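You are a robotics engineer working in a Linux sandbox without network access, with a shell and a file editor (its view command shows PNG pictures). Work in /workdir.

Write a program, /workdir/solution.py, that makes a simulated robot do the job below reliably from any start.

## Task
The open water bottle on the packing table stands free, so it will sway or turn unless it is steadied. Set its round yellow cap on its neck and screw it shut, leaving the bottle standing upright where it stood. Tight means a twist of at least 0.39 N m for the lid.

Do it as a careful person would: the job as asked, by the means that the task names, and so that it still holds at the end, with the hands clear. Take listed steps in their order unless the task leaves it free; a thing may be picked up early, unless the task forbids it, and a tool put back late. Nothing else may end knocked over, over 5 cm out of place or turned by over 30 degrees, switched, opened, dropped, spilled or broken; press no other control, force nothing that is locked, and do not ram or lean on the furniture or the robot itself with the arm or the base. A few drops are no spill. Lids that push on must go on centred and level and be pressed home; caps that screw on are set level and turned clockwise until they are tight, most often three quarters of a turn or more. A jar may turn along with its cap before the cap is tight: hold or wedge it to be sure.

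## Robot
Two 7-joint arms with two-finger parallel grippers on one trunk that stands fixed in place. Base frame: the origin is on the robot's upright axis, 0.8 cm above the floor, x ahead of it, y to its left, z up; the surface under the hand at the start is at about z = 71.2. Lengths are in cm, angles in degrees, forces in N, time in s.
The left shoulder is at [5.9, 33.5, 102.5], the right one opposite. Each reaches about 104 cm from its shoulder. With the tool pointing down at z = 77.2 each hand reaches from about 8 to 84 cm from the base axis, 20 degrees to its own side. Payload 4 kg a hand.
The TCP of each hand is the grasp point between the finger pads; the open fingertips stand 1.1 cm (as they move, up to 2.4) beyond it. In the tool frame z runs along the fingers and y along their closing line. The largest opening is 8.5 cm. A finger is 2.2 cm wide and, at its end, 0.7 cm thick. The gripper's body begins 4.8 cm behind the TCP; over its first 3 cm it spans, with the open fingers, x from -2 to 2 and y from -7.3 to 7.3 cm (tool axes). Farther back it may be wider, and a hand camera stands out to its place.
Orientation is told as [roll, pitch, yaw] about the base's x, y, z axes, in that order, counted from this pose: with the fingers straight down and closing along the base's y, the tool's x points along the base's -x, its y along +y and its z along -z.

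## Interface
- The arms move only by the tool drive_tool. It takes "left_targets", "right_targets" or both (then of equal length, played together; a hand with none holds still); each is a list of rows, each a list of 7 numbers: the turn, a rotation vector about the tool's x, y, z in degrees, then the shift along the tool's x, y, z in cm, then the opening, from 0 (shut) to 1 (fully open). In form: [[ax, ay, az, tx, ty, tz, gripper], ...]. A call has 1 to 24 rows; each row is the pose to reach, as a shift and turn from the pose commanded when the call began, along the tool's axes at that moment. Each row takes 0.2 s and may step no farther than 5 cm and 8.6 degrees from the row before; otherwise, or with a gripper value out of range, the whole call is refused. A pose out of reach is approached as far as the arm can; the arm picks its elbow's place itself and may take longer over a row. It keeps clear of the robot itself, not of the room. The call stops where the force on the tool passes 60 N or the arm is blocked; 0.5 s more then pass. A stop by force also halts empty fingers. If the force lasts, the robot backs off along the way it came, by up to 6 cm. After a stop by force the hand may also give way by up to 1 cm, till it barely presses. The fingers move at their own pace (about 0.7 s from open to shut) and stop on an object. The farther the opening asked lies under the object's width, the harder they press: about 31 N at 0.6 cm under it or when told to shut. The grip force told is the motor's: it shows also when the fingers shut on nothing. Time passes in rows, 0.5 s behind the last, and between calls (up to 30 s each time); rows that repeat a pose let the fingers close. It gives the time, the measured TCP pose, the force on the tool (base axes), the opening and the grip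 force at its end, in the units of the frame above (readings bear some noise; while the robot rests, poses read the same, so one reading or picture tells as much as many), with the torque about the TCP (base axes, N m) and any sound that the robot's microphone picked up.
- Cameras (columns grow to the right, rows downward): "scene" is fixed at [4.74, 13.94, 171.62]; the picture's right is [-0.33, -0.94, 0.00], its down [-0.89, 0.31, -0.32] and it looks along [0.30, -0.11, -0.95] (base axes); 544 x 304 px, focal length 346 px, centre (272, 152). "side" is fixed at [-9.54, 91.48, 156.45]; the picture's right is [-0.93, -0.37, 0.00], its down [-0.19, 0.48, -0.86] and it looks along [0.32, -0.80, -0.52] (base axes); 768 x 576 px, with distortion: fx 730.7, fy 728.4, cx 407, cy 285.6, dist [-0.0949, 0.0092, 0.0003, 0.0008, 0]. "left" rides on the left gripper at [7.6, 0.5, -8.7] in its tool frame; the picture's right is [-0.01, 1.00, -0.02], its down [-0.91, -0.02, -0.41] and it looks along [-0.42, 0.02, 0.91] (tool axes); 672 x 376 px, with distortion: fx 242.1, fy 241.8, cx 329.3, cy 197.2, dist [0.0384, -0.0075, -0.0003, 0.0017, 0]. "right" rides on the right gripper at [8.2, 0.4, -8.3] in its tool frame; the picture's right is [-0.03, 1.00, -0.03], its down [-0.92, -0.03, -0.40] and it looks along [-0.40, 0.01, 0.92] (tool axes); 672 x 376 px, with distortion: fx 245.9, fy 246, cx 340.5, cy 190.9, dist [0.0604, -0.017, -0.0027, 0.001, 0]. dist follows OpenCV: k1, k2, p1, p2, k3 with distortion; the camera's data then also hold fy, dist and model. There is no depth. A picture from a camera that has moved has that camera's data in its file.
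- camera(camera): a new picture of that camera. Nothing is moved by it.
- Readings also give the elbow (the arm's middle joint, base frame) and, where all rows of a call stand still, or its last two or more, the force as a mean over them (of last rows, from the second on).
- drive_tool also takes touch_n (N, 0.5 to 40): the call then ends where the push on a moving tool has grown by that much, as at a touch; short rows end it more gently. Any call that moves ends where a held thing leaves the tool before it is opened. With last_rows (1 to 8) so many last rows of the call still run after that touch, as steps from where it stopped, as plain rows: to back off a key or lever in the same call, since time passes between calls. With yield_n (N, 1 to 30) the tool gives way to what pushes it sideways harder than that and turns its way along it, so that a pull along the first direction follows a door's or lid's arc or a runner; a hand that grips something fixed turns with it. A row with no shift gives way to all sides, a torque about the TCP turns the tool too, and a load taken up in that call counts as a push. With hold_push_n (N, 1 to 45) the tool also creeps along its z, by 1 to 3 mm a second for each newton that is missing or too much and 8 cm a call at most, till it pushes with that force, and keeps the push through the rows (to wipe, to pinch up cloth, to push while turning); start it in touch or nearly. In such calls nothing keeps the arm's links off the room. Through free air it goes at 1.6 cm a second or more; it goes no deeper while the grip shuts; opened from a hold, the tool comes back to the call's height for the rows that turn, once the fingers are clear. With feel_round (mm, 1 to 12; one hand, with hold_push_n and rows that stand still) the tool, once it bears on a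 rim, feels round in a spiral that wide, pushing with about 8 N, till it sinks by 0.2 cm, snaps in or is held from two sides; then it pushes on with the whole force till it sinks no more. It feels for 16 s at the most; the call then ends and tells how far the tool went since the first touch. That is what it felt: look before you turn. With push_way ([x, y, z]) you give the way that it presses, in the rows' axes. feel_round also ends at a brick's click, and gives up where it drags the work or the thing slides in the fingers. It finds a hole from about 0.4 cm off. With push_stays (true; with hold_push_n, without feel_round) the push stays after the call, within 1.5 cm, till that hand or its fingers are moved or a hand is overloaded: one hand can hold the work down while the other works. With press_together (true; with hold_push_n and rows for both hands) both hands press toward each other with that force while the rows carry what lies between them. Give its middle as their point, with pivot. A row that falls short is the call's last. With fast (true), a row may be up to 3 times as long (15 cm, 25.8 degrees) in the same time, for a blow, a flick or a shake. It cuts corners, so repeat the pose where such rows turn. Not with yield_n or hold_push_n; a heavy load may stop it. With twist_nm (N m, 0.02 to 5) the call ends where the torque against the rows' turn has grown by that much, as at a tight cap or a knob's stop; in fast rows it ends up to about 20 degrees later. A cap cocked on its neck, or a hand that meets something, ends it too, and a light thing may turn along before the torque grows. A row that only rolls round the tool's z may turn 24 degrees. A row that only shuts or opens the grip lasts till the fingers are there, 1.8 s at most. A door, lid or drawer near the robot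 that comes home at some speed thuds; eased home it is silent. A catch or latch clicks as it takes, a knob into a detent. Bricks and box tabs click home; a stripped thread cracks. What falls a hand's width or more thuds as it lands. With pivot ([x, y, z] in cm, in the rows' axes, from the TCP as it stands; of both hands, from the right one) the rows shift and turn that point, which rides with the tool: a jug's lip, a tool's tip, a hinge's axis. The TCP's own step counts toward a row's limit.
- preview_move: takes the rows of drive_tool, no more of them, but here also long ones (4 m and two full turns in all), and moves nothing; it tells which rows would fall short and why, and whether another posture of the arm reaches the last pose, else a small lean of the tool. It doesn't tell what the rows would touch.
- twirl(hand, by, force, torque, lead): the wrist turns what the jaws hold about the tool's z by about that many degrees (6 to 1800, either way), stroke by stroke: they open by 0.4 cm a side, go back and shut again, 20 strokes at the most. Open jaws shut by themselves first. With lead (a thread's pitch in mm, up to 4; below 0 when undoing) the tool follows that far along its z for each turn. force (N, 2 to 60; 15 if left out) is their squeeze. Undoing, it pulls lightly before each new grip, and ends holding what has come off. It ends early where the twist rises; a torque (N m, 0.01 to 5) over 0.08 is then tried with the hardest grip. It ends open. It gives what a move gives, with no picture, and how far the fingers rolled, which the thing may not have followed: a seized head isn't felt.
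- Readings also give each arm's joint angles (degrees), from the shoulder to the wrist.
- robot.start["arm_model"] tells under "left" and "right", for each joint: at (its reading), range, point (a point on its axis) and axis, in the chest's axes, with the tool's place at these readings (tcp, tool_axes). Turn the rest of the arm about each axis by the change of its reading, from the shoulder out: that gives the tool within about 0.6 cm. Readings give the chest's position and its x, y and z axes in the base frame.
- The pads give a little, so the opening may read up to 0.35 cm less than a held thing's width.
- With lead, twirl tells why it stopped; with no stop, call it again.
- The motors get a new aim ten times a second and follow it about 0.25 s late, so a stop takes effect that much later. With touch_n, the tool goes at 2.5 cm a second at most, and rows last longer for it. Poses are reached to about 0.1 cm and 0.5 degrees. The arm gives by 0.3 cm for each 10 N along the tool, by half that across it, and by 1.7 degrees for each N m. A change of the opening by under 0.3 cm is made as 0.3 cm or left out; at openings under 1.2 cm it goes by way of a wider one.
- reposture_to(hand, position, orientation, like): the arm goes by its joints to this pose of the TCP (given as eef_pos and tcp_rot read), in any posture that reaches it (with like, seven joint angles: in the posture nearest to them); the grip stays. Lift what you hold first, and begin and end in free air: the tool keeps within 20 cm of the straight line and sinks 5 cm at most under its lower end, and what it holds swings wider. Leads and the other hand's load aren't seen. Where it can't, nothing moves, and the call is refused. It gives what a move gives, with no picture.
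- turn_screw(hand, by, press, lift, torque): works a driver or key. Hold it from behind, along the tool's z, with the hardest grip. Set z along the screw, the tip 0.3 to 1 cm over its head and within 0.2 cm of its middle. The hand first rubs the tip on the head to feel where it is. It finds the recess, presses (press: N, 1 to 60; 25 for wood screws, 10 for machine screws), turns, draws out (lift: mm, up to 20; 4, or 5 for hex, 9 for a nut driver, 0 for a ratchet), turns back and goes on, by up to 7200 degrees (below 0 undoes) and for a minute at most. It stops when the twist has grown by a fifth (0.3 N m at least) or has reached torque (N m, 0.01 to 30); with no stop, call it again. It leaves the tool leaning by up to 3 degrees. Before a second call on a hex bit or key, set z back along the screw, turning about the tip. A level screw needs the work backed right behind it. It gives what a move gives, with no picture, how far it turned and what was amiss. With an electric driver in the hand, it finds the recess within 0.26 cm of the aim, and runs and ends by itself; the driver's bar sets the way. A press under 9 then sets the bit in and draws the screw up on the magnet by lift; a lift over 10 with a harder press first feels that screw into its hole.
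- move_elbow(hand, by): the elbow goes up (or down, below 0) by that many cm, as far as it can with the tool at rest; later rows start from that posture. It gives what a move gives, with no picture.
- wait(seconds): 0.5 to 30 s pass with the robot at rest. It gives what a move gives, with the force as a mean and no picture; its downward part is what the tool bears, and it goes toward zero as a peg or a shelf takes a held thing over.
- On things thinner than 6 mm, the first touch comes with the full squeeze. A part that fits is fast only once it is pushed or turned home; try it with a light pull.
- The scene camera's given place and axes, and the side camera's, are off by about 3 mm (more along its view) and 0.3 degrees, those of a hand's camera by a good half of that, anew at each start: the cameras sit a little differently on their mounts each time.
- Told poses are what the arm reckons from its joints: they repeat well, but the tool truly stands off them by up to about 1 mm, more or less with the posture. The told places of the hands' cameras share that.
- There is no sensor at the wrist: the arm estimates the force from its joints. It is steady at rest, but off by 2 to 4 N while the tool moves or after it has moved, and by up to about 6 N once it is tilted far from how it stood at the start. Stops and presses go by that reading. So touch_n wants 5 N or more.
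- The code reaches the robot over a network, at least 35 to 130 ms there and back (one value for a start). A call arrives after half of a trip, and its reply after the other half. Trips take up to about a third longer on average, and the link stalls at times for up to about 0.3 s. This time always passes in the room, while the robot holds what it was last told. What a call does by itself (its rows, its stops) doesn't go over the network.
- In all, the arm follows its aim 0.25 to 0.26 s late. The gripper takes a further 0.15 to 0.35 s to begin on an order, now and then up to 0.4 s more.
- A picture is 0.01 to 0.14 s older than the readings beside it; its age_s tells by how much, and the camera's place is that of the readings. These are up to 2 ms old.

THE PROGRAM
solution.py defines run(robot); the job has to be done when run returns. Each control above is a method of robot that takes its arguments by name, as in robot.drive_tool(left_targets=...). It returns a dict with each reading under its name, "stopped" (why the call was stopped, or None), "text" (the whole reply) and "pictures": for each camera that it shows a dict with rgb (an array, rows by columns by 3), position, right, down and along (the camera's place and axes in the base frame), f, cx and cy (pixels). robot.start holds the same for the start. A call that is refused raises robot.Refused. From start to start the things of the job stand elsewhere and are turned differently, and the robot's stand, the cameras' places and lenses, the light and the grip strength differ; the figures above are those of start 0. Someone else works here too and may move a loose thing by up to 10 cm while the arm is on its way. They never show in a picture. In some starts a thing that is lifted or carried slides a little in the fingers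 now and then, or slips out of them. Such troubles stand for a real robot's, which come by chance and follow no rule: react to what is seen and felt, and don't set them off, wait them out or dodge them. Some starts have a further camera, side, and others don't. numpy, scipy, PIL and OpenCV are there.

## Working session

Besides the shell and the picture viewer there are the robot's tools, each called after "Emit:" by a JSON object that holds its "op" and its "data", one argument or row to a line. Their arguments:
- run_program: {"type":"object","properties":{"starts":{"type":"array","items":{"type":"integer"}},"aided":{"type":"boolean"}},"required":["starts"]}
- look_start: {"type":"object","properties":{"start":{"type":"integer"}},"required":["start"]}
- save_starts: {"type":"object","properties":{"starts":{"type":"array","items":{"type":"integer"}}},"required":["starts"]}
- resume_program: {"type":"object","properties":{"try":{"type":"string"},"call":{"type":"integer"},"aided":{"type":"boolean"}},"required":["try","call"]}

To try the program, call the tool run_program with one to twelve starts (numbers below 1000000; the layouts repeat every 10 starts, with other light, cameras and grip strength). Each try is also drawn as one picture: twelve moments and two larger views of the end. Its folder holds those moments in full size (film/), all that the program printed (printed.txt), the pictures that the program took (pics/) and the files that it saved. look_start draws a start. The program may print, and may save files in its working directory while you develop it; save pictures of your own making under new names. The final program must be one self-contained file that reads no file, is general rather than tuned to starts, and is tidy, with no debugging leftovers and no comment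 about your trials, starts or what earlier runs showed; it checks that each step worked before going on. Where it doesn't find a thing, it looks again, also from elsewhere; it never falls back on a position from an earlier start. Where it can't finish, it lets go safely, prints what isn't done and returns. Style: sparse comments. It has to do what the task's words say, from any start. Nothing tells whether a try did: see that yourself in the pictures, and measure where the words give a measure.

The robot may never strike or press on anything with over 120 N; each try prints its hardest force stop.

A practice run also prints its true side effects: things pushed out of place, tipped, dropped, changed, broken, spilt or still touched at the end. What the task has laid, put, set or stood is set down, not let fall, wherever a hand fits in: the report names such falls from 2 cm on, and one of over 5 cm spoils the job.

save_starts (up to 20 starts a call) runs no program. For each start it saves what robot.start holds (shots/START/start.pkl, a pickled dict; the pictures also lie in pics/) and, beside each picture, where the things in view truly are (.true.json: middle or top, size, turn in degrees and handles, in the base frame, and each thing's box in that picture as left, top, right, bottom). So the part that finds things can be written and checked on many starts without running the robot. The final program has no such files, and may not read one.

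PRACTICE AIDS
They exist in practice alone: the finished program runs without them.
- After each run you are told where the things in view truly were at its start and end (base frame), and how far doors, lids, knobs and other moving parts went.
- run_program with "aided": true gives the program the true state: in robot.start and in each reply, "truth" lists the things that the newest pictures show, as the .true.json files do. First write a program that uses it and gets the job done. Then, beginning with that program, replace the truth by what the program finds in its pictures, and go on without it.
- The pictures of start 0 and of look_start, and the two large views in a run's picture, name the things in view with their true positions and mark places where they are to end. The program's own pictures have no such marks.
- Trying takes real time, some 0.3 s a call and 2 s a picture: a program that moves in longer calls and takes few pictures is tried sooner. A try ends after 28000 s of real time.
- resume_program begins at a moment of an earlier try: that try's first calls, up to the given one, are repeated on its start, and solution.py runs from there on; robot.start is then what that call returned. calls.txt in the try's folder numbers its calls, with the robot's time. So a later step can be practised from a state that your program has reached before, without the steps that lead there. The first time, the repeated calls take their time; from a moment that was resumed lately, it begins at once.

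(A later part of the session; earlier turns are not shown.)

```bash
cd /workdir; cat dev/main.py; echo ------; cat dev/e6.py
```

```text
"""Screw the yellow cap onto the water bottle: the left hand steadies, the right hand turns."""
import cv2
import numpy as np
from scipy import ndimage
from scipy.spatial.transform import Rotation

# Sizes in cm; heights on the bottle count from its foot.
BODY_R = 3.2
LABEL_Z = (6.3, 11.25)
RING_R, RING_H, RING_Z = 1.5, 0.42, 20.0
CAP_R, CAP_H = 1.53, 1.3
SEAT_OVER_RING = 1.31
RIM_OVER_SEAT = 0.67
PITCH = 0.36

HOLD_Z = 11.5
HOLD_OPENING = 5.3      # holds the twist without crushing the thin wall
TIGHT_NM = 0.52         # 0.39 asked, plus a margin for the noisy readings
STROKE = 70
WRIST = 31.0
REACH = 71.8

Z = np.array([0.0, 0.0, 1.0])
TOOL_DOWN = np.diag([-1.0, 1.0, -1.0])
SHOULDER = {"left": np.array([5.9, 33.5, 102.5]), "right": np.array([5.9, -33.5, 102.5])}
TABLE = np.array([58.0, 0.0, 71.7])    # middle of the searched space
# The gripper as balls in its own frame: x, y, z, radius.
HAND = np.array([(0, s * y, z, r) for s in (-1, 1)
                 for y, z, r in ((3.3, 0.5, 1.4), (4.3, -3, 1.9), (4.6, -6.5, 2.2))]
                + [(0, 0, -z, 4.6) for z in (11, 16, 21, 26, 31)]
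                + [(8, 0, -9, 2.8), (5.5, 2.5, -17, 2.8), (5.5, -2.5, -17, 2.8)])


class Failed(Exception):
    """The job can't go on."""


class Retry(Exception):
    """The cap has to be found and fetched again."""


def log(*a):  #D
    print(*[np.round(x, 2) if isinstance(x, (float, np.ndarray)) else x for x in a], file=open("log.txt", "a"))  #D
# ---------------------------------------------------------------- geometry

def norm(v):
    return np.linalg.norm(v, axis=-1)


def unit(v):
    return v / (norm(v)[..., None] + 1e-9)


def way(heading):
    a = np.radians(heading)
    return np.stack([np.cos(a), np.sin(a), np.zeros_like(a)], -1)


def azimuth(v):
    return np.degrees(np.arctan2(v[1], v[0]))


def attitude(heading, lean):
    """Tool axes with the camera toward heading and the fingers raised that way by lean."""
    return Rotation.from_euler("yz", [lean, heading - 180], degrees=True).as_matrix() @ TOOL_DOWN


def cap_grasp(cap, heading, lean):
    """Pose that has the pads' lowest corner at the cap's axis, just above its lower edge."""
    axes, t = attitude(heading, lean), np.radians(lean)
    ahead = min(1.1 * np.cos(t) - 0.15, 1.3 * np.tan(t))
    tips = cap + Z * (0.18 - CAP_H / 2 + 1.1 * np.sin(t)) + way(heading) * ahead
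    return tips - 2.32 * axes[:, 2], axes


def wrist_offset(pos, axes):
    return pos - WRIST * axes[:, 2] - SHOULDER["right"]


def within_reach(pos, axes):
    v = wrist_offset(pos, axes)
    excess = norm(v[:2]) - np.sqrt(REACH ** 2 - v[2] ** 2)
    return pos - max(excess, 0) * way(azimuth(v)), axes


def grid(centre, radius, step, heights=(0,)):
    n = int(radius / step + 0.5)
    side = np.arange(-n, n + 1) * step
    return centre + np.stack(np.meshgrid(side, side, heights), -1).reshape(-1, 3)


def triangulate(views, points):
    """The place nearest to the sight lines through the points, and how far they miss it."""
    lines = [unit(p - v.eye) for v, p in zip(views, points)]
    across = [np.eye(3) - np.outer(d, d) for d in lines]
    place = np.linalg.solve(sum(across), sum(m @ v.eye for m, v in zip(across, views)))
    return place, max(norm(m @ (place - v.eye)) for m, v in zip(across, views))


# ------------------------------------------------------------------ vision

class View:
    def __init__(self, picture):
        self.picture = picture
        self.eye = np.array(picture["position"], float)
        self.axes = np.array([picture[k] for k in ("right", "down", "along")], float)
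        red, green, blue = cv2.split(cv2.GaussianBlur(picture["rgb"].astype(np.float32), (0, 0), 0.65))
        self.warm, self.blue = (red + green) / 2, blue
        self.yellow = np.log((self.warm + 12) / (blue + 12))
        self.green = np.log((green + 12) / (red + 12))

    def project(self, points):
        pic = self.picture
        c = (points - self.eye) @ self.axes.T
        depth = np.where(c[..., 2] > 1, c[..., 2], np.nan)
        x, y = c[..., 0] / depth, c[..., 1] / depth
        k1, k2, p1, p2, k3 = pic.get("dist", [0] * 5)
        q = np.minimum(x * x + y * y, 2.5)
        s = 1 + q * (k1 + q * (k2 + q * k3))
        return (pic["cx"] + pic["f"] * (x * s + 2 * p1 * x * y + p2 * (q + 2 * x * x)),
                pic["cy"] + pic.get("fy", pic["f"]) * (y * s + 2 * p2 * x * y + p1 * (q + 2 * y * y)))

    def sample(self, image, points):
        """The image's values where these points show; NaN outside the picture."""
        column, row = self.project(points)
        return ndimage.map_coordinates(image, np.nan_to_num([row, column], nan=-9), order=1, cval=np.nan)

    def pixel_size(self, point):
        return norm(point - self.eye) / self.picture["f"]


def rim_normal(outward, sight):
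    """Outward normal of a level circle's outline, square to the line of sight."""
    return unit(outward * sight[..., 2:] - Z * (outward * sight).sum(-1, keepdims=True))


def bottle_contrast(view, rings, image, high, low, full):
    """Mean of image[high] - image[low], in units of full, for a bottle under each ring place.

    The points are given as (toward the camera, sideways, height)."""
    toward = unit((view.eye - rings[:, None]) * [1, 1, 0])
    p = np.array(high + low, float)
    values = view.sample(image, rings[:, None] + p[:, :1] * toward + p[:, 1:2] * np.cross(Z, toward)
                         + (p[:, 2:] - RING_Z) * Z)
    return np.nan_to_num(np.tanh((values[:, :len(high)] - values[:, len(high):]) / full)).mean(1)


def front(radius, height, n=3):
    return [(radius * np.cos(t), radius * np.sin(t), height) for t in np.linspace(-0.7, 0.7, n)]


def flank(side, heights, ahead=0.0):
    return [(ahead, side, z) for z in heights]


def bottle_score(view, rings):
    """Near 1 for a pale body on the wood, with a green-edged label and a yellow ring."""
    def yellower(high, low):
        return bottle_contrast(view, rings, view.yellow, high, low, 0.11)

    def paler(heights):
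        return np.minimum(*[yellower(flank(s * (BODY_R + 0.7), heights), flank(s * (BODY_R - 0.7), heights))
                            for s in (-1, 1)])

    band = np.minimum(*[bottle_contrast(view, rings, view.green, front(BODY_R, 6.7), front(BODY_R, z), 0.09)
                        for z in (4.5, 9.5)])
    return (0.2 * (paler((8, 9.2, 10.4)) + paler((1.5, 3.5)) + band)
            + 0.15 * yellower(front(RING_R, RING_Z), front(1.4, 18.6))
            + 0.05 * yellower(front(RING_R, RING_Z), front(-1.2, 22))
            + 0.1 * yellower(front(BODY_R, 5.3), front(BODY_R, 9.5))
            + 0.1 * yellower(front(BODY_R + 0.7, -0.7), front(BODY_R, 1.5)))


def fit_bottle(view, ring):
    """The ring's place from a close side view, by the edges of the ring and of the label."""
    def score(rings, d):
        def edge(image, high, low, full):
            return bottle_contrast(view, rings, image, high, low, full)

        total = 0
        for s in (-1, 1):
            z, inside = RING_Z + s * RING_H / 2, min(d, RING_H / 2)
            total += edge(view.yellow, front(RING_R, z - s * inside, 7), front(RING_R, z + s * d, 7), 0.6)
            total += edge(view.yellow, flank(s * (RING_R - d), [RING_Z]), flank(s * (RING_R + d), [RING_Z]), 0.6) / 2
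            total += edge(view.yellow, flank(s * (wide + d), label, ahead), flank(s * (wide - d), label, ahead), 0.4)
        total += edge(view.green, front(BODY_R, LABEL_Z[0] + 0.2, 7), front(BODY_R, LABEL_Z[0] - 0.1 - d, 7), 0.4)
        return total + edge(view.green, front(BODY_R, LABEL_Z[1], 7), front(BODY_R, LABEL_Z[1] - 0.4, 7), 0.2) / 2

    label = np.linspace(7, 11, 7)
    ahead = BODY_R ** 2 / max(norm((ring - view.eye)[:2]), 2 * BODY_R)
    wide = np.sqrt(BODY_R ** 2 - ahead ** 2)
    for radius, step, d in ((1.75, 0.25, 0.3), (0.42, 0.07, 0.12)):
        rings = grid(ring, radius, step, np.arange(-radius, radius + 0.01, step))
        ring = rings[score(rings, d).argmax()]
    return ring


def fit_ring(view, ring, radius=0.9):
    """The neck ring seen from above, kept at the given height, and its contrast."""
    def score(rings, pixels):
        sight = view.eye - rings[:, None]
        wall = (outward * sight).sum(-1, keepdims=True) > RING_R
        d = rim_normal(outward, sight) * pixels * view.pixel_size(ring)
        outer = rings[:, None] + outward * RING_R + Z * np.where(wall, -RING_H / 2, RING_H / 2)
        inner = rings[:, None] + outward * (RING_R - 0.12) + Z * RING_H / 2
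        steps = np.hstack([view.sample(image, outer - d) - view.sample(image, outer + d),
                           (view.sample(image, inner + d) - view.sample(image, inner - d))[:, 4:-4]])
        return np.nan_to_num(np.tanh(steps / 40)).mean(1)

    image = view.warm - 0.7 * view.blue
    outward = way(azimuth(view.eye - ring) + np.linspace(-115, 115, 24))
    for reach, step, pixels in ((radius, 0.05, 1.5), (0.1, 0.01, 1.0)):
        rings = grid(ring, reach, step)
        scores = score(rings, pixels)
        ring = rings[scores.argmax()]
    return ring, scores.max()


def cap_outline(view, caps, n, radius=CAP_R):
    outward, sight = way(np.arange(n) * 360 / n), view.eye - caps[..., None, :]
    wall = (outward * sight).sum(-1, keepdims=True) > radius
    points = caps[..., None, :] + outward * radius + Z * np.where(wall, -CAP_H / 2, CAP_H / 2 - 0.1)
    return points, rim_normal(outward, sight), outward


def cap_score(view, caps):
    """How much yellower a cap-sized patch is than all that surrounds it."""
    points, normals, _ = cap_outline(view, caps, 12)
    inside = np.sort(np.nan_to_num(view.sample(view.yellow, points - 0.55 * normals)), 1)
    outside = np.sort(np.nan_to_num(view.sample(view.yellow, points + 0.8 * normals), nan=9), 1)
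    return np.tanh(2 * np.maximum(inside[:, :8].mean(1) - outside[:, -3:].mean(1), 0))


def fit_cap(view, cap):
    """The cap's middle, kept at the given height, and the radius that it seems to have there."""
    radius, pixel = CAP_R, view.pixel_size(cap)
    caps = grid(cap, 0.7, 0.07)
    points, normals, _ = cap_outline(view, caps, 24)
    steps = view.sample(view.yellow, points - 0.15 * normals) - view.sample(view.yellow, points + 0.15 * normals)
    cap = caps[np.nan_to_num(np.tanh(steps / 0.6)).mean(1).argmax()]
    for _ in range(3):
        points, normals, outward = cap_outline(view, cap, 72, radius)
        along = np.linspace(-3.5, 3.5, 29) * pixel
        spokes = points[:, None] + normals[:, None] * along[:, None]
        warm, blue = (np.nan_to_num(view.sample(image, spokes)) for image in (view.warm, view.blue))
        edge = np.hypot(np.maximum(warm[:, :-6] - warm[:, 6:], 0), 1.5 * np.maximum(blue[:, 6:] - blue[:, :-6], 0))
        offsets = along[3:-3][edge.argmax(1)]
        slopes, weights = np.c_[normals[:, :2], (normals * outward).sum(1)], np.ones(72)
        for _ in range(6):
            change = np.linalg.lstsq(slopes * weights[:, None], offsets * weights, rcond=None)[0]
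            weights = 1 / np.hypot(1, (slopes @ change - offsets) / (0.5 * pixel))
        cap, radius = cap + [*change[:2], 0], radius + change[2]
    return cap, radius


def search(score, views, centre, radius, step, any_height=False, allowed=None):
    """The best place round centre and its score, summed over the views."""
    def total(places):
        return sum(np.maximum(score(view, places), 0) for view in views)

    places = grid(centre, radius, step, (-0.7, 0.7) if any_height else (0,))
    if allowed:
        places = places[allowed(places)]
    scores, peaks = total(places), []
    for _ in range(8):
        peak = places[scores.argmax()]
        scores[norm(places - peak) < 3] = -1
        peaks.append(grid(peak, 1.4 * step, step / 3, np.linspace(-0.9, 0.9, 7) if any_height else (0,)))
    places = np.vstack(peaks)
    scores = total(places)
    return places[scores.argmax()], scores.max()


# ------------------------------------------------------------------ motion

class Hand:
    def __init__(self, robot, name, readings):
        self.robot, self.name, self.readings = robot, name, readings
        self.asked = 8.5

    def read(self, what):
        return np.array(self.readings[f"{self.name}_{what}"], float)

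    @property
    def pos(self):
        return self.read("eef_pos")

    @property
    def axes(self):
        return Rotation.from_euler("xyz", self.read("tcp_rot"), degrees=True).as_matrix() @ TOOL_DOWN

    def drive(self, poses, **options):
        """Run through up to 24 poses; returns why the call stopped, or ''."""
        start, frame = self.pos, self.axes
        rows = [[*Rotation.from_matrix(frame.T @ axes).as_rotvec(degrees=True), *(frame.T @ (pos - start)),
                 self.asked / 8.5] for pos, axes in poses]
        reply = self.robot.drive_tool(**{f"{self.name}_targets": np.array(rows).tolist()}, **options)
        self.readings.update(reply)
        log("   ", reply["time"], self.name[0], self.pos, "e", norm(self.pos - poses[-1][0]), "o", self.read("opening"), self.read("finger_force"), np.round(self.read("joint angles")).astype(int).tolist(), (reply["stopped"] or "")[:70])  #D
        return reply["stopped"] or ""

    def line(self, pos, axes, step):
        start, frame = self.pos, self.axes
        turn = Rotation.from_matrix(axes @ frame.T).as_rotvec()
        n = int(np.ceil(max(norm(pos - start) / step, np.degrees(norm(turn)) / 7.5, 1)))
        return [(start + (pos - start) * s, Rotation.from_rotvec(turn * s).as_matrix() @ frame)
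                for s in np.arange(1, n + 1) / n]

    def move(self, pos, axes=None, step=3.0, within=0.5):
        """Go straight to a pose, correcting until it is reached."""
        pos, axes = np.array(pos, float), self.axes if axes is None else axes
        for _ in range(5):
            poses = self.line(pos, axes, step)
            stop = self.drive(poses[:24])
            if stop and "left the tool" not in stop:
                raise Failed(f"the {self.name} arm was stopped ({stop})")
            if not stop and len(poses) <= 24 and norm(self.pos - pos) < within:
                return
        if norm(self.pos - pos) > max(within, 0.5):
            raise Failed(f"the {self.name} arm can't reach {np.round(pos).tolist()}")

    def lower(self, pos, axes):
        """Go gently toward pos; tells whether something was touched on the way."""
        for _ in range(3):
            stop = self.drive(self.line(pos, axes, 0.15)[:24], touch_n=6)
            if "left the tool" not in stop and (stop or norm(self.pos - pos) < 0.3):
                break
        return bool(stop)

    def grip(self, opening):
        self.asked = opening
        for _ in range(3):
            if not self.drive([(self.pos, self.axes)]):
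                break

    def turn(self, centre, angle, step, pitch=0.0, **options):
        """Turn clockwise round the upright through centre; returns the angle made and the stop."""
        start, frame = self.pos, self.axes
< truncated lines 340-419 >
...ing = ring
                return
            ruled_out.append(self.ring)
            views = views[-1:] if score > 0.7 else views + [self.look(name) for name in self.fixed_cameras]
        raise Failed("the bottle wasn't found")

    def approach_bottle(self):
        """Bring the open left hand round the bottle; False if it is no longer where it was."""
        heading = self.hold_heading()
        axes = attitude(heading, 90)
        for back in (17, 10, 5):
            self.left.move(self.hold_place(heading, back), axes)
            if back > 10:
                self.readings.update(self.robot.move_elbow(hand="left", by=20))
            view = self.look("left")
            ring, score = search(bottle_score, [view], self.ring, 2.5, 0.5, True)
            ring = fit_bottle(view, ring)
            log("approach", back, ring, score)  #D
            if score < 0.55 or norm(ring - self.ring) > 0.2 * back:
                self.left.move(self.hold_place(heading, 20), axes, within=4)
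                self.left.move(self.left.pos + 24 * Z, attitude(heading, 76), within=3)
                return False
            self.ring = ring
        self.left.move(self.hold_place(heading, 4), axes)
        self.left.move(self.hold_place(heading, 0), axes, step=1, within=0.15)
        return True

    def hold_bottle(self):
        views = [self.look("left")]
        self.left.move((32, 50, 108), attitude(-58, 78))
        for _ in range(4):
            self.find_bottle(views)
            views = []
            if not self.approach_bottle():
                continue
            # Closed in one go: in small steps the fingers hunt on the soft wall.
            self.left.grip(7.0)
            self.left.grip(HOLD_OPENING)
            if self.left.read("opening") > HOLD_OPENING + 0.08:
                return
            self.release_bottle()
            self.left.move(self.left.pos + 24 * Z, within=3)
        raise Failed("the bottle couldn't be held")

    def release_bottle(self):
        if self.left.asked < 8.5:
            self.left.grip(8.5)
            self.left.move(self.left.pos - 12 * self.left.axes[:, 2], step=1.5, within=2)

    # Fetching the cap

    def turn_heading(self):
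        return azimuth(self.ring - SHOULDER["right"])

    def clearance(self, pos, axes):
        """Gap between the right hand at this pose and the bottle or the left hand."""
        balls, others = pos + HAND[:, :3] @ axes.T, self.left.pos + HAND[:, :3] @ self.left.axes.T
        offsets = balls - self.ring
        offsets[:, 2] = np.maximum(offsets[:, 2] + 1.5, 0)
        return min((norm(offsets) - BODY_R - HAND[:, 3]).min(),
                   (norm(balls[:, None] - others) - HAND[:, 3] - HAND[:, 3:]).min())

    def plan_grasp(self, cap):
        """The most upright grasp that is clear of the bottle and reaches both cap and neck."""
        straight, plans = azimuth(cap - SHOULDER["right"]), []
        for lean in range(0, 60, 2):
            if norm(wrist_offset(*cap_grasp(self.ring + 3 * Z, self.turn_heading() + STROKE / 2, lean))) > REACH:
                continue
            for turn in range(-100, 101, 10):
                pos, axes = cap_grasp(cap, straight + turn, lean)
                if norm(wrist_offset(pos + 2.5 * Z, axes)) < REACH:
                    gap = min(self.clearance(pos + up * Z, axes) for up in (0, 4, 8, 12, 16))
                    plans.append((min(gap, 2.5) - 0.005 * abs(turn) - 0.03 * lean, gap, straight + turn, lean))
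        if not plans or max(plans)[1] < 0:
            raise Failed("the cap lies where the hand can't take it")
        log("plan", np.array(max(plans)), straight)  #D
        return max(plans)[2:]

    def find_cap(self):
        def allowed(caps):
            return norm((caps - self.ring)[:, :2]) > BODY_R + 1

        middle = np.array([TABLE[0], TABLE[1], self.ring[2] - RING_Z + CAP_H / 2])
        heading = self.turn_heading()
        for turn, offset in ((None, None), (-30, (-5, -25)), (10, (-5, -8)), (-30, (10, -30)), (40, (-15, -5))):
            if offset:
                self.right.move(*within_reach(self.ring + [*offset, 16], attitude(heading + turn, 25)), within=3)
            cap, score = search(cap_score, self.look_all(), middle, 48, 0.6, allowed=allowed)
            log("find_cap", cap, score)  #D
            if score > 0.55:
                return cap
        raise Failed("the cap wasn't found")

    def sight_cap(self, cap, tolerance):
        """A new view of the cap and its place in it; it has to be within tolerance of cap."""
        view = self.look("right")
        place, score = search(cap_score, [view], cap, tolerance, 0.4)
        if score < 0.3:
            log("sight failed", place, score)  #D
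            raise Retry("the cap isn't where it was")
        place, radius = fit_cap(view, place)
        log("sight", place, score, radius)  #D
        return view, place

    def rise(self):
        """Take the right hand up to where it passes over the bottle."""
        pos = self.right.pos
        pos[2] = max(pos[2], self.ring[2] + 7)
        self.right.move(*within_reach(pos, self.right.axes), within=1.5)

    def check_cap_held(self):
        if abs(self.right.read("opening") - 2 * CAP_R) > 0.4:
            raise Retry("the cap isn't in the fingers")

    def pick_cap(self):
        right, cap = self.right, self.find_cap()
        heading, self.lean = self.plan_grasp(cap)
        pos, axes = cap_grasp(cap, heading, self.lean)
        right.asked = 5.5
        right.move(*within_reach(pos + 26 * Z, axes), within=1.5)
        _, cap = self.sight_cap(cap, 2.5)

        pos, _ = cap_grasp(cap, heading, self.lean)
        spots = [within_reach(pos - 8 * axes[:, 2] + 3 * Z + side * axes[:, 1], axes) for side in (6, -6)]
        right.move(*max(spots, key=lambda spot: self.clearance(*spot)))
        first, seen = self.sight_cap(cap, 1.2)
        right.move(*cap_grasp(seen + 2.5 * Z, heading, self.lean))
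        second, cap = self.sight_cap(seen, 1.2)
        cap, miss = triangulate([first, second], [seen, cap])
        log("cap", cap, miss)  #D
        if miss > 0.2:
            raise Retry("the cap was moved")

        pos, _ = cap_grasp(cap, heading, self.lean)
        right.move(pos + Z, axes, within=0.15)
        if not right.lower(pos - 1.5 * Z, axes) or right.pos[2] > pos[2] + 0.25:
            raise Retry("the fingers didn't meet the table beside the cap")
        self.sees_higher = pos[2] - (right.pos[2] + 0.48)
        pos[2] -= self.sees_higher
        log("sees_higher", self.sees_higher)  #D
        right.move(pos, axes, within=0.12)
        self.sight_cap(cap, 0.4)
        right.grip(0)
        self.check_cap_held()
        self.taken_at = pos, axes
        view, cap = self.sight_cap(cap, 0.8)
        self.held = view.axes @ (cap - view.eye)
        right.move(pos + 2 * Z, axes, step=1)
        self.rise()
        self.check_cap_held()

    # Closing the bottle

    def sight_neck(self, heading):
        """The ring's place, and the held cap's place from the TCP, both as the right camera sees them."""
        right, views = self.right, []
        for side in (6, -6):
            spot = self.ring + 3.6 * Z - 4.5 * way(heading) + side * way(heading - 90)
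            right.move(*within_reach(*cap_grasp(spot, heading, self.lean)))
            self.check_cap_held()
            views.append(self.look("right"))
        ring = self.ring + self.sees_higher * Z
        for radius in (1.5, 0.3):
            places, contrasts = zip(*[fit_ring(view, ring, radius) for view in views])
            ring, miss = triangulate(views, places)
        log("ring", ring, miss, np.array(contrasts), ring - self.ring)  #D
        if miss > 0.2 or min(contrasts) < 0.12 or norm(ring - self.ring) > 2:
            return None, None
        view = views[-1]
        was = view.eye + self.held @ view.axes
        cap, radius = fit_cap(view, was)
        log("held", cap - was, radius)  #D
        return ring, cap - right.pos

    def seat_cap(self):
        """Set the cap on the neck; returns the seat as the right camera sees it."""
        right = self.right
        for turn in (0, 12, 24):
            heading = self.turn_heading() - STROKE / 2 + turn
            axes = attitude(heading, self.lean)
            ring, offset = self.sight_neck(heading)
            if ring is None:
                continue
            seat = ring + SEAT_OVER_RING * Z
            pos = seat - offset
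            right.move(pos + 2 * Z, axes)
            for feel in (False, False, True):
                right.move(pos + (RIM_OVER_SEAT + 0.5) * Z, axes, within=0.07)
                self.check_cap_held()
                touched = right.lower(pos - 0.9 * Z, axes)
                log("seat", right.pos - pos, touched)  #D
                if touched and feel and right.pos[2] - pos[2] > RIM_OVER_SEAT / 2:
                    right.drive([(right.pos, right.axes)] * 2, hold_push_n=8, feel_round=4)
                    log("felt", right.pos - pos)  #D
                self.check_cap_held()
                if touched and right.pos[2] - pos[2] < RIM_OVER_SEAT / 2:
                    self.taken_at = None
                    return seat
            right.move(right.pos + 2 * Z, axes, step=0.5)
        raise Failed("the cap doesn't go onto the neck")

    def find_axis(self, seat):
        """Let the cap settle and see it from two headings, which cancels the camera's own offset."""
        right = self.right
        right.grip(4.8)
        _, first = self.sight_cap(seat, 1.2)
        angle, _ = right.turn(first, azimuth(right.axes[:, 0]) - self.turn_heading() - STROKE / 2, 7)
        _, second = self.sight_cap(first, 1.2)
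        spin = np.exp(-1j * np.radians(angle))
        axis = (complex(*second[:2]) - spin * complex(*first[:2])) / (1 - spin)
        axis = np.array([axis.real, axis.imag, seat[2]])
        log("axis", axis, "first-seat", first - seat, "bias", first - axis, "head", self.turn_heading() - 35, "dz", right.pos - cap_grasp(axis - self.sees_higher * Z, self.turn_heading() + 35, self.lean)[0])  #D
        return (axis if norm(axis - second) < 0.8 else second) - self.sees_higher * Z

    def twist(self):
        """The twist between the hands, as a mean of both wrists over a few readings."""
        values = []
        for _ in range(3):
            self.readings.update(self.robot.wait(seconds=0.5))
            values.append((self.right.read("torque")[2] - self.left.read("torque")[2]) / 2)
            log("      T", self.right.read("torque")[2], self.left.read("torque")[2])  #D
        return np.mean(values)

    def draw_tight(self, cap):
        """Turn on in small steps while the cap resists; returns the angle made and the last twist."""
        slack, frame = self.twist(), self.right.axes
        lf = self.left.axes  #D
        for step in range(8):
            self.right.turn(cap, 2.5, 1.3, PITCH)
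            twist = self.twist() - slack
            log("twist", step, twist, "right lag", (2.5 * (step + 1) - self.right.turned_since(frame)) / 1.7, "left", self.left.turned_since(lf) / 1.7, self.left.read("opening"), self.left.read("finger_force"))  #D
            if "truth" in self.robot.start: self.look("right")  #D
            if twist > TIGHT_NM or (step > 1 and twist < 0.1):
                break
        return self.right.turned_since(frame), twist

    def screw_cap(self, cap):
        right, heading, total = self.right, self.turn_heading() + STROKE / 2, 0.0
        for _ in range(12):
            sunk = PITCH * min(total, 270) / 360
            right.move(*cap_grasp(cap - sunk * Z, heading, self.lean), within=0.1)
            right.grip(0)
            self.check_cap_held()
            angle, stop = right.turn(cap, STROKE, 4, PITCH, twist_nm=0.3)
            log("stroke", angle, total + angle, right.read("torque")[2], self.left.read("torque")[2], right.read("ft_force"))  #D
            if stop:
                more, twist = self.draw_tight(cap)
                angle += more
                if twist > TIGHT_NM:
                    return
                if twist > 0.25:
                    raise Failed("the bottle slips before the cap is surely tight")
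            total += angle
            right.grip(4.5)
            right.turn(cap, -angle, 7)
        raise Failed("the cap doesn't get tight")

    def withdraw_right(self):
        right = self.right
        if right.asked < 5.5:
            right.grip(5.5)
        right.move(right.pos - 2 * right.axes[:, 2], step=1, within=1.5)
        self.rise()

    def close_bottle(self):
        for _ in range(6):
            try:
                self.pick_cap()
                self.screw_cap(self.find_axis(self.seat_cap()))
                return
            except Retry as trouble:
                reason, self.taken_at = trouble, None
                log("RETRY", trouble)  #D
                self.withdraw_right()
        raise Failed(reason)

    def put_cap_back(self):
        if self.taken_at:
            pos, axes = self.taken_at
            self.rise()
            self.right.move(*within_reach(pos + 25 * Z, axes), within=1.5)
            self.right.move(pos + 1.5 * Z, axes)
            self.right.lower(pos - Z, axes)

    def let_go(self):
        for step in (self.put_cap_back, self.withdraw_right, self.release_bottle):
            try:
                step()
            except (Failed, self.robot.Refused) as trouble:
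                print(f"The hands may not be clear: {trouble}")

    def check_result(self):
        view = self.look("left")
        ring, score = search(bottle_score, [view], self.ring, 2, 0.5)
        ring = fit_bottle(view, ring)
        capped = bottle_contrast(view, ring[None], view.yellow, front(CAP_R, 21), front(1.4, 18.6), 0.3)[0]
        log("result", ring - self.ring, score, capped)  #D
        if score < 0.5 or capped < 0.5:
            print("Not confirmed: the bottle isn't seen standing capped in its place.")


def run(robot):
    job = Job(robot)
    try:
        job.get_ready()
        job.hold_bottle()
        job.close_bottle()
    except (Failed, robot.Refused) as trouble:
        print(f"Not done: the cap isn't screwed tight, because {trouble}.")
        if job.ring is not None:
            job.let_go()
        return
    job.let_go()
    job.check_result()
------

def run(robot):
    job = Job(robot); r, l = job.right, job.left; r.asked = 0; l.asked = 5.3
    cap = r.pos + 2.32 * r.axes[:, 2]; f0 = r.axes; l0 = l.axes; cmd = 0
    print('start', r.read('torque')[2], l.read('torque')[2])
    for a in [16, 4, 4] + [2.5] * 17:
        r.turn(cap, a, 2, PITCH); cmd += a
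        t = robot.camera(camera='right')['truth']; t = {o['name']: o for o in (t['things'] if isinstance(t, dict) else t)}
        print(cmd, r.read('torque')[2], l.read('torque')[2], 'lag %.2f left %.2f' % ((cmd - r.turned_since(f0)) / 1.7, l.turned_since(l0) / 1.7), t['lid']['yaw'], t['water bottle']['yaw'], l.read('opening'), l.read('finger_force'))
    print(t['lid'])
```

Emit:
{"op": "resume_program", "data": {
  "try": "029_start21",
  "call": 70,
  "aided": true
}}

```text
start 21: the program ran to its end; ended at 124 s after 40 calls; force stops 0; side effects: water bottle is still touched; water bottle/cap is still touched; picture: runs/030_start21/film.png
truly, at the start (base frame, cm): water bottle middle [34.2, 18.3, 82.3], turned -6.0 degrees; storage box rear latch middle [64.7, 5.3, 85.6], turned to 92.0 degrees (shut 0.0, open 120.0); sponge middle [58.1, 18.4, 73.3]; lid middle [44.7, -19.5, 72.3], turned 47.0 degrees; card packing tray middle [67.5, 37.0, 74.6], turned 104.0 degrees; spare zip bag middle [59.8, -5.2, 71.9]; spare zip bag middle [59.7, -5.4, 71.8]; cotton swab pack middle [67.0, -17.8, 76.1], turned 85.0 degrees; spare zip bag middle [60.0, -4.7, 72.0]; spare zip bag middle [60.2, -4.9, 71.9]; cotton swab pack middle [66.4, -25.2, 77.9], turned 83.0 degrees; spare zip bag middle [59.9, -4.6, 71.7]; spare zip bag middle [60.3, -5.0, 71.7]; cotton swab middle [71.4, 15.5, 76.6], turned 111.0 degrees; cotton swab middle [69.7, 15.8, 74.4], turned 103.0 degrees; cotton swab middle [69.0, 16.5, 73.7], turned 101.0 degrees
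truly, at the end (base frame, cm): water bottle middle [34.3, 18.3, 82.3], turned -10.0 degrees; lid middle [34.3, 18.2, 92.7], turned 138.0 degrees; sponge middle [58.1, 18.4, 73.3]; storage box rear latch middle [64.7, 5.3, 85.6], turned to 92.0 degrees (shut 0.0, open 120.0); spare zip bag middle [60.0, -4.7, 72.0]; spare zip bag middle [59.9, -4.6, 71.7]; cotton swab middle [69.0, 16.5, 73.7], turned 101.0 degrees; spare zip bag middle [59.7, -5.4, 71.8]; spare zip bag middle [59.8, -5.2, 71.9]; spare zip bag middle [60.2, -4.9, 71.9]; spare zip bag middle [60.3, -5.0, 71.7]; cotton swab middle [69.7, 15.8, 74.4], turned 103.0 degrees; cotton swab middle [70.0, 15.9, 73.4], turned 83.0 degrees; cotton swab middle [71.4, 15.5, 76.6], turned 111.0 degrees; cotton swab middle [71.2, 16.1, 74.0], turned 104.0 degrees; cotton swab middle [71.1, 18.9, 73.0], turned 162.0 degrees
truly, parts that move: storage box rear latch turns from 0 (shut) to 120 (open) degrees: 92 at the start, 92 to 92 on the way, 92 at the end
start 0.11 -0.87
16 -0.04 -1.0 lag -0.12 left 0.06 -174.0 -6.0 5.77 20.0
20 0.0 -0.98 lag -0.06 left 0.00 -178.0 -6.0 5.77 19.6
24 0.14 -1.01 lag 0.00 left 0.06 178.0 -6.0 5.77 20.0
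26.5 0.0 -1.05 lag -0.12 left 0.00 175.0 -6.0 5.77 19.4
29.0 -0.02 -1.06 lag -0.12 left 0.00 173.0 -6.0 5.77 19.5
31.5 0.07 -1.04 lag 0.06 left 0.00 170.0 -6.0 5.77 19.5
34.0 0.25 -1.09 lag 0.06 left 0.12 168.0 -6.0 5.77 19.8
36.5 0.3 -1.07 lag 0.23 left 0.12 166.0 -6.0 5.77 20.0
39.0 0.29 -1.15 lag 0.23 left 0.24 163.0 -6.0 5.77 20.1
41.5 0.34 -1.2 lag 0.29 left 0.29 161.0 -6.0 5.77 20.1
44.0 0.43 -1.22 lag 0.23 left 0.35 158.0 -6.0 5.77 19.7
46.5 0.53 -1.32 lag 0.35 left 0.41 156.0 -6.0 5.77 19.8
49.0 0.62 -1.38 lag 0.59 left 0.47 154.0 -6.0 5.8 20.2
51.5 0.6 -1.33 lag 0.59 left 0.59 152.0 -6.0 5.77 20.0
54.0 0.75 -1.45 lag 0.59 left 0.65 149.0 -7.0 5.77 20.4
56.5 0.76 -1.45 lag 0.71 left 0.65 147.0 -7.0 5.77 20.2
59.0 0.76 -1.53 lag 0.83 left 0.71 145.0 -7.0 5.77 20.0
61.5 0.85 -1.55 lag 0.77 left 0.76 143.0 -7.0 5.77 20.8
64.0 0.94 -1.62 lag 0.77 left 0.82 140.0 -7.0 5.8 20.3
66.5 0.8 -1.5 lag 0.83 left 0.65 138.0 -10.0 5.8 20.0
{'name': 'lid', 'centre': [34.3, 18.2, 92.7], 'size': [3.2, 3.2, 1.3], 'yaw': 138.0, 'tilt': 1, 'foot_top_z': [92.0, 93.4]}
```

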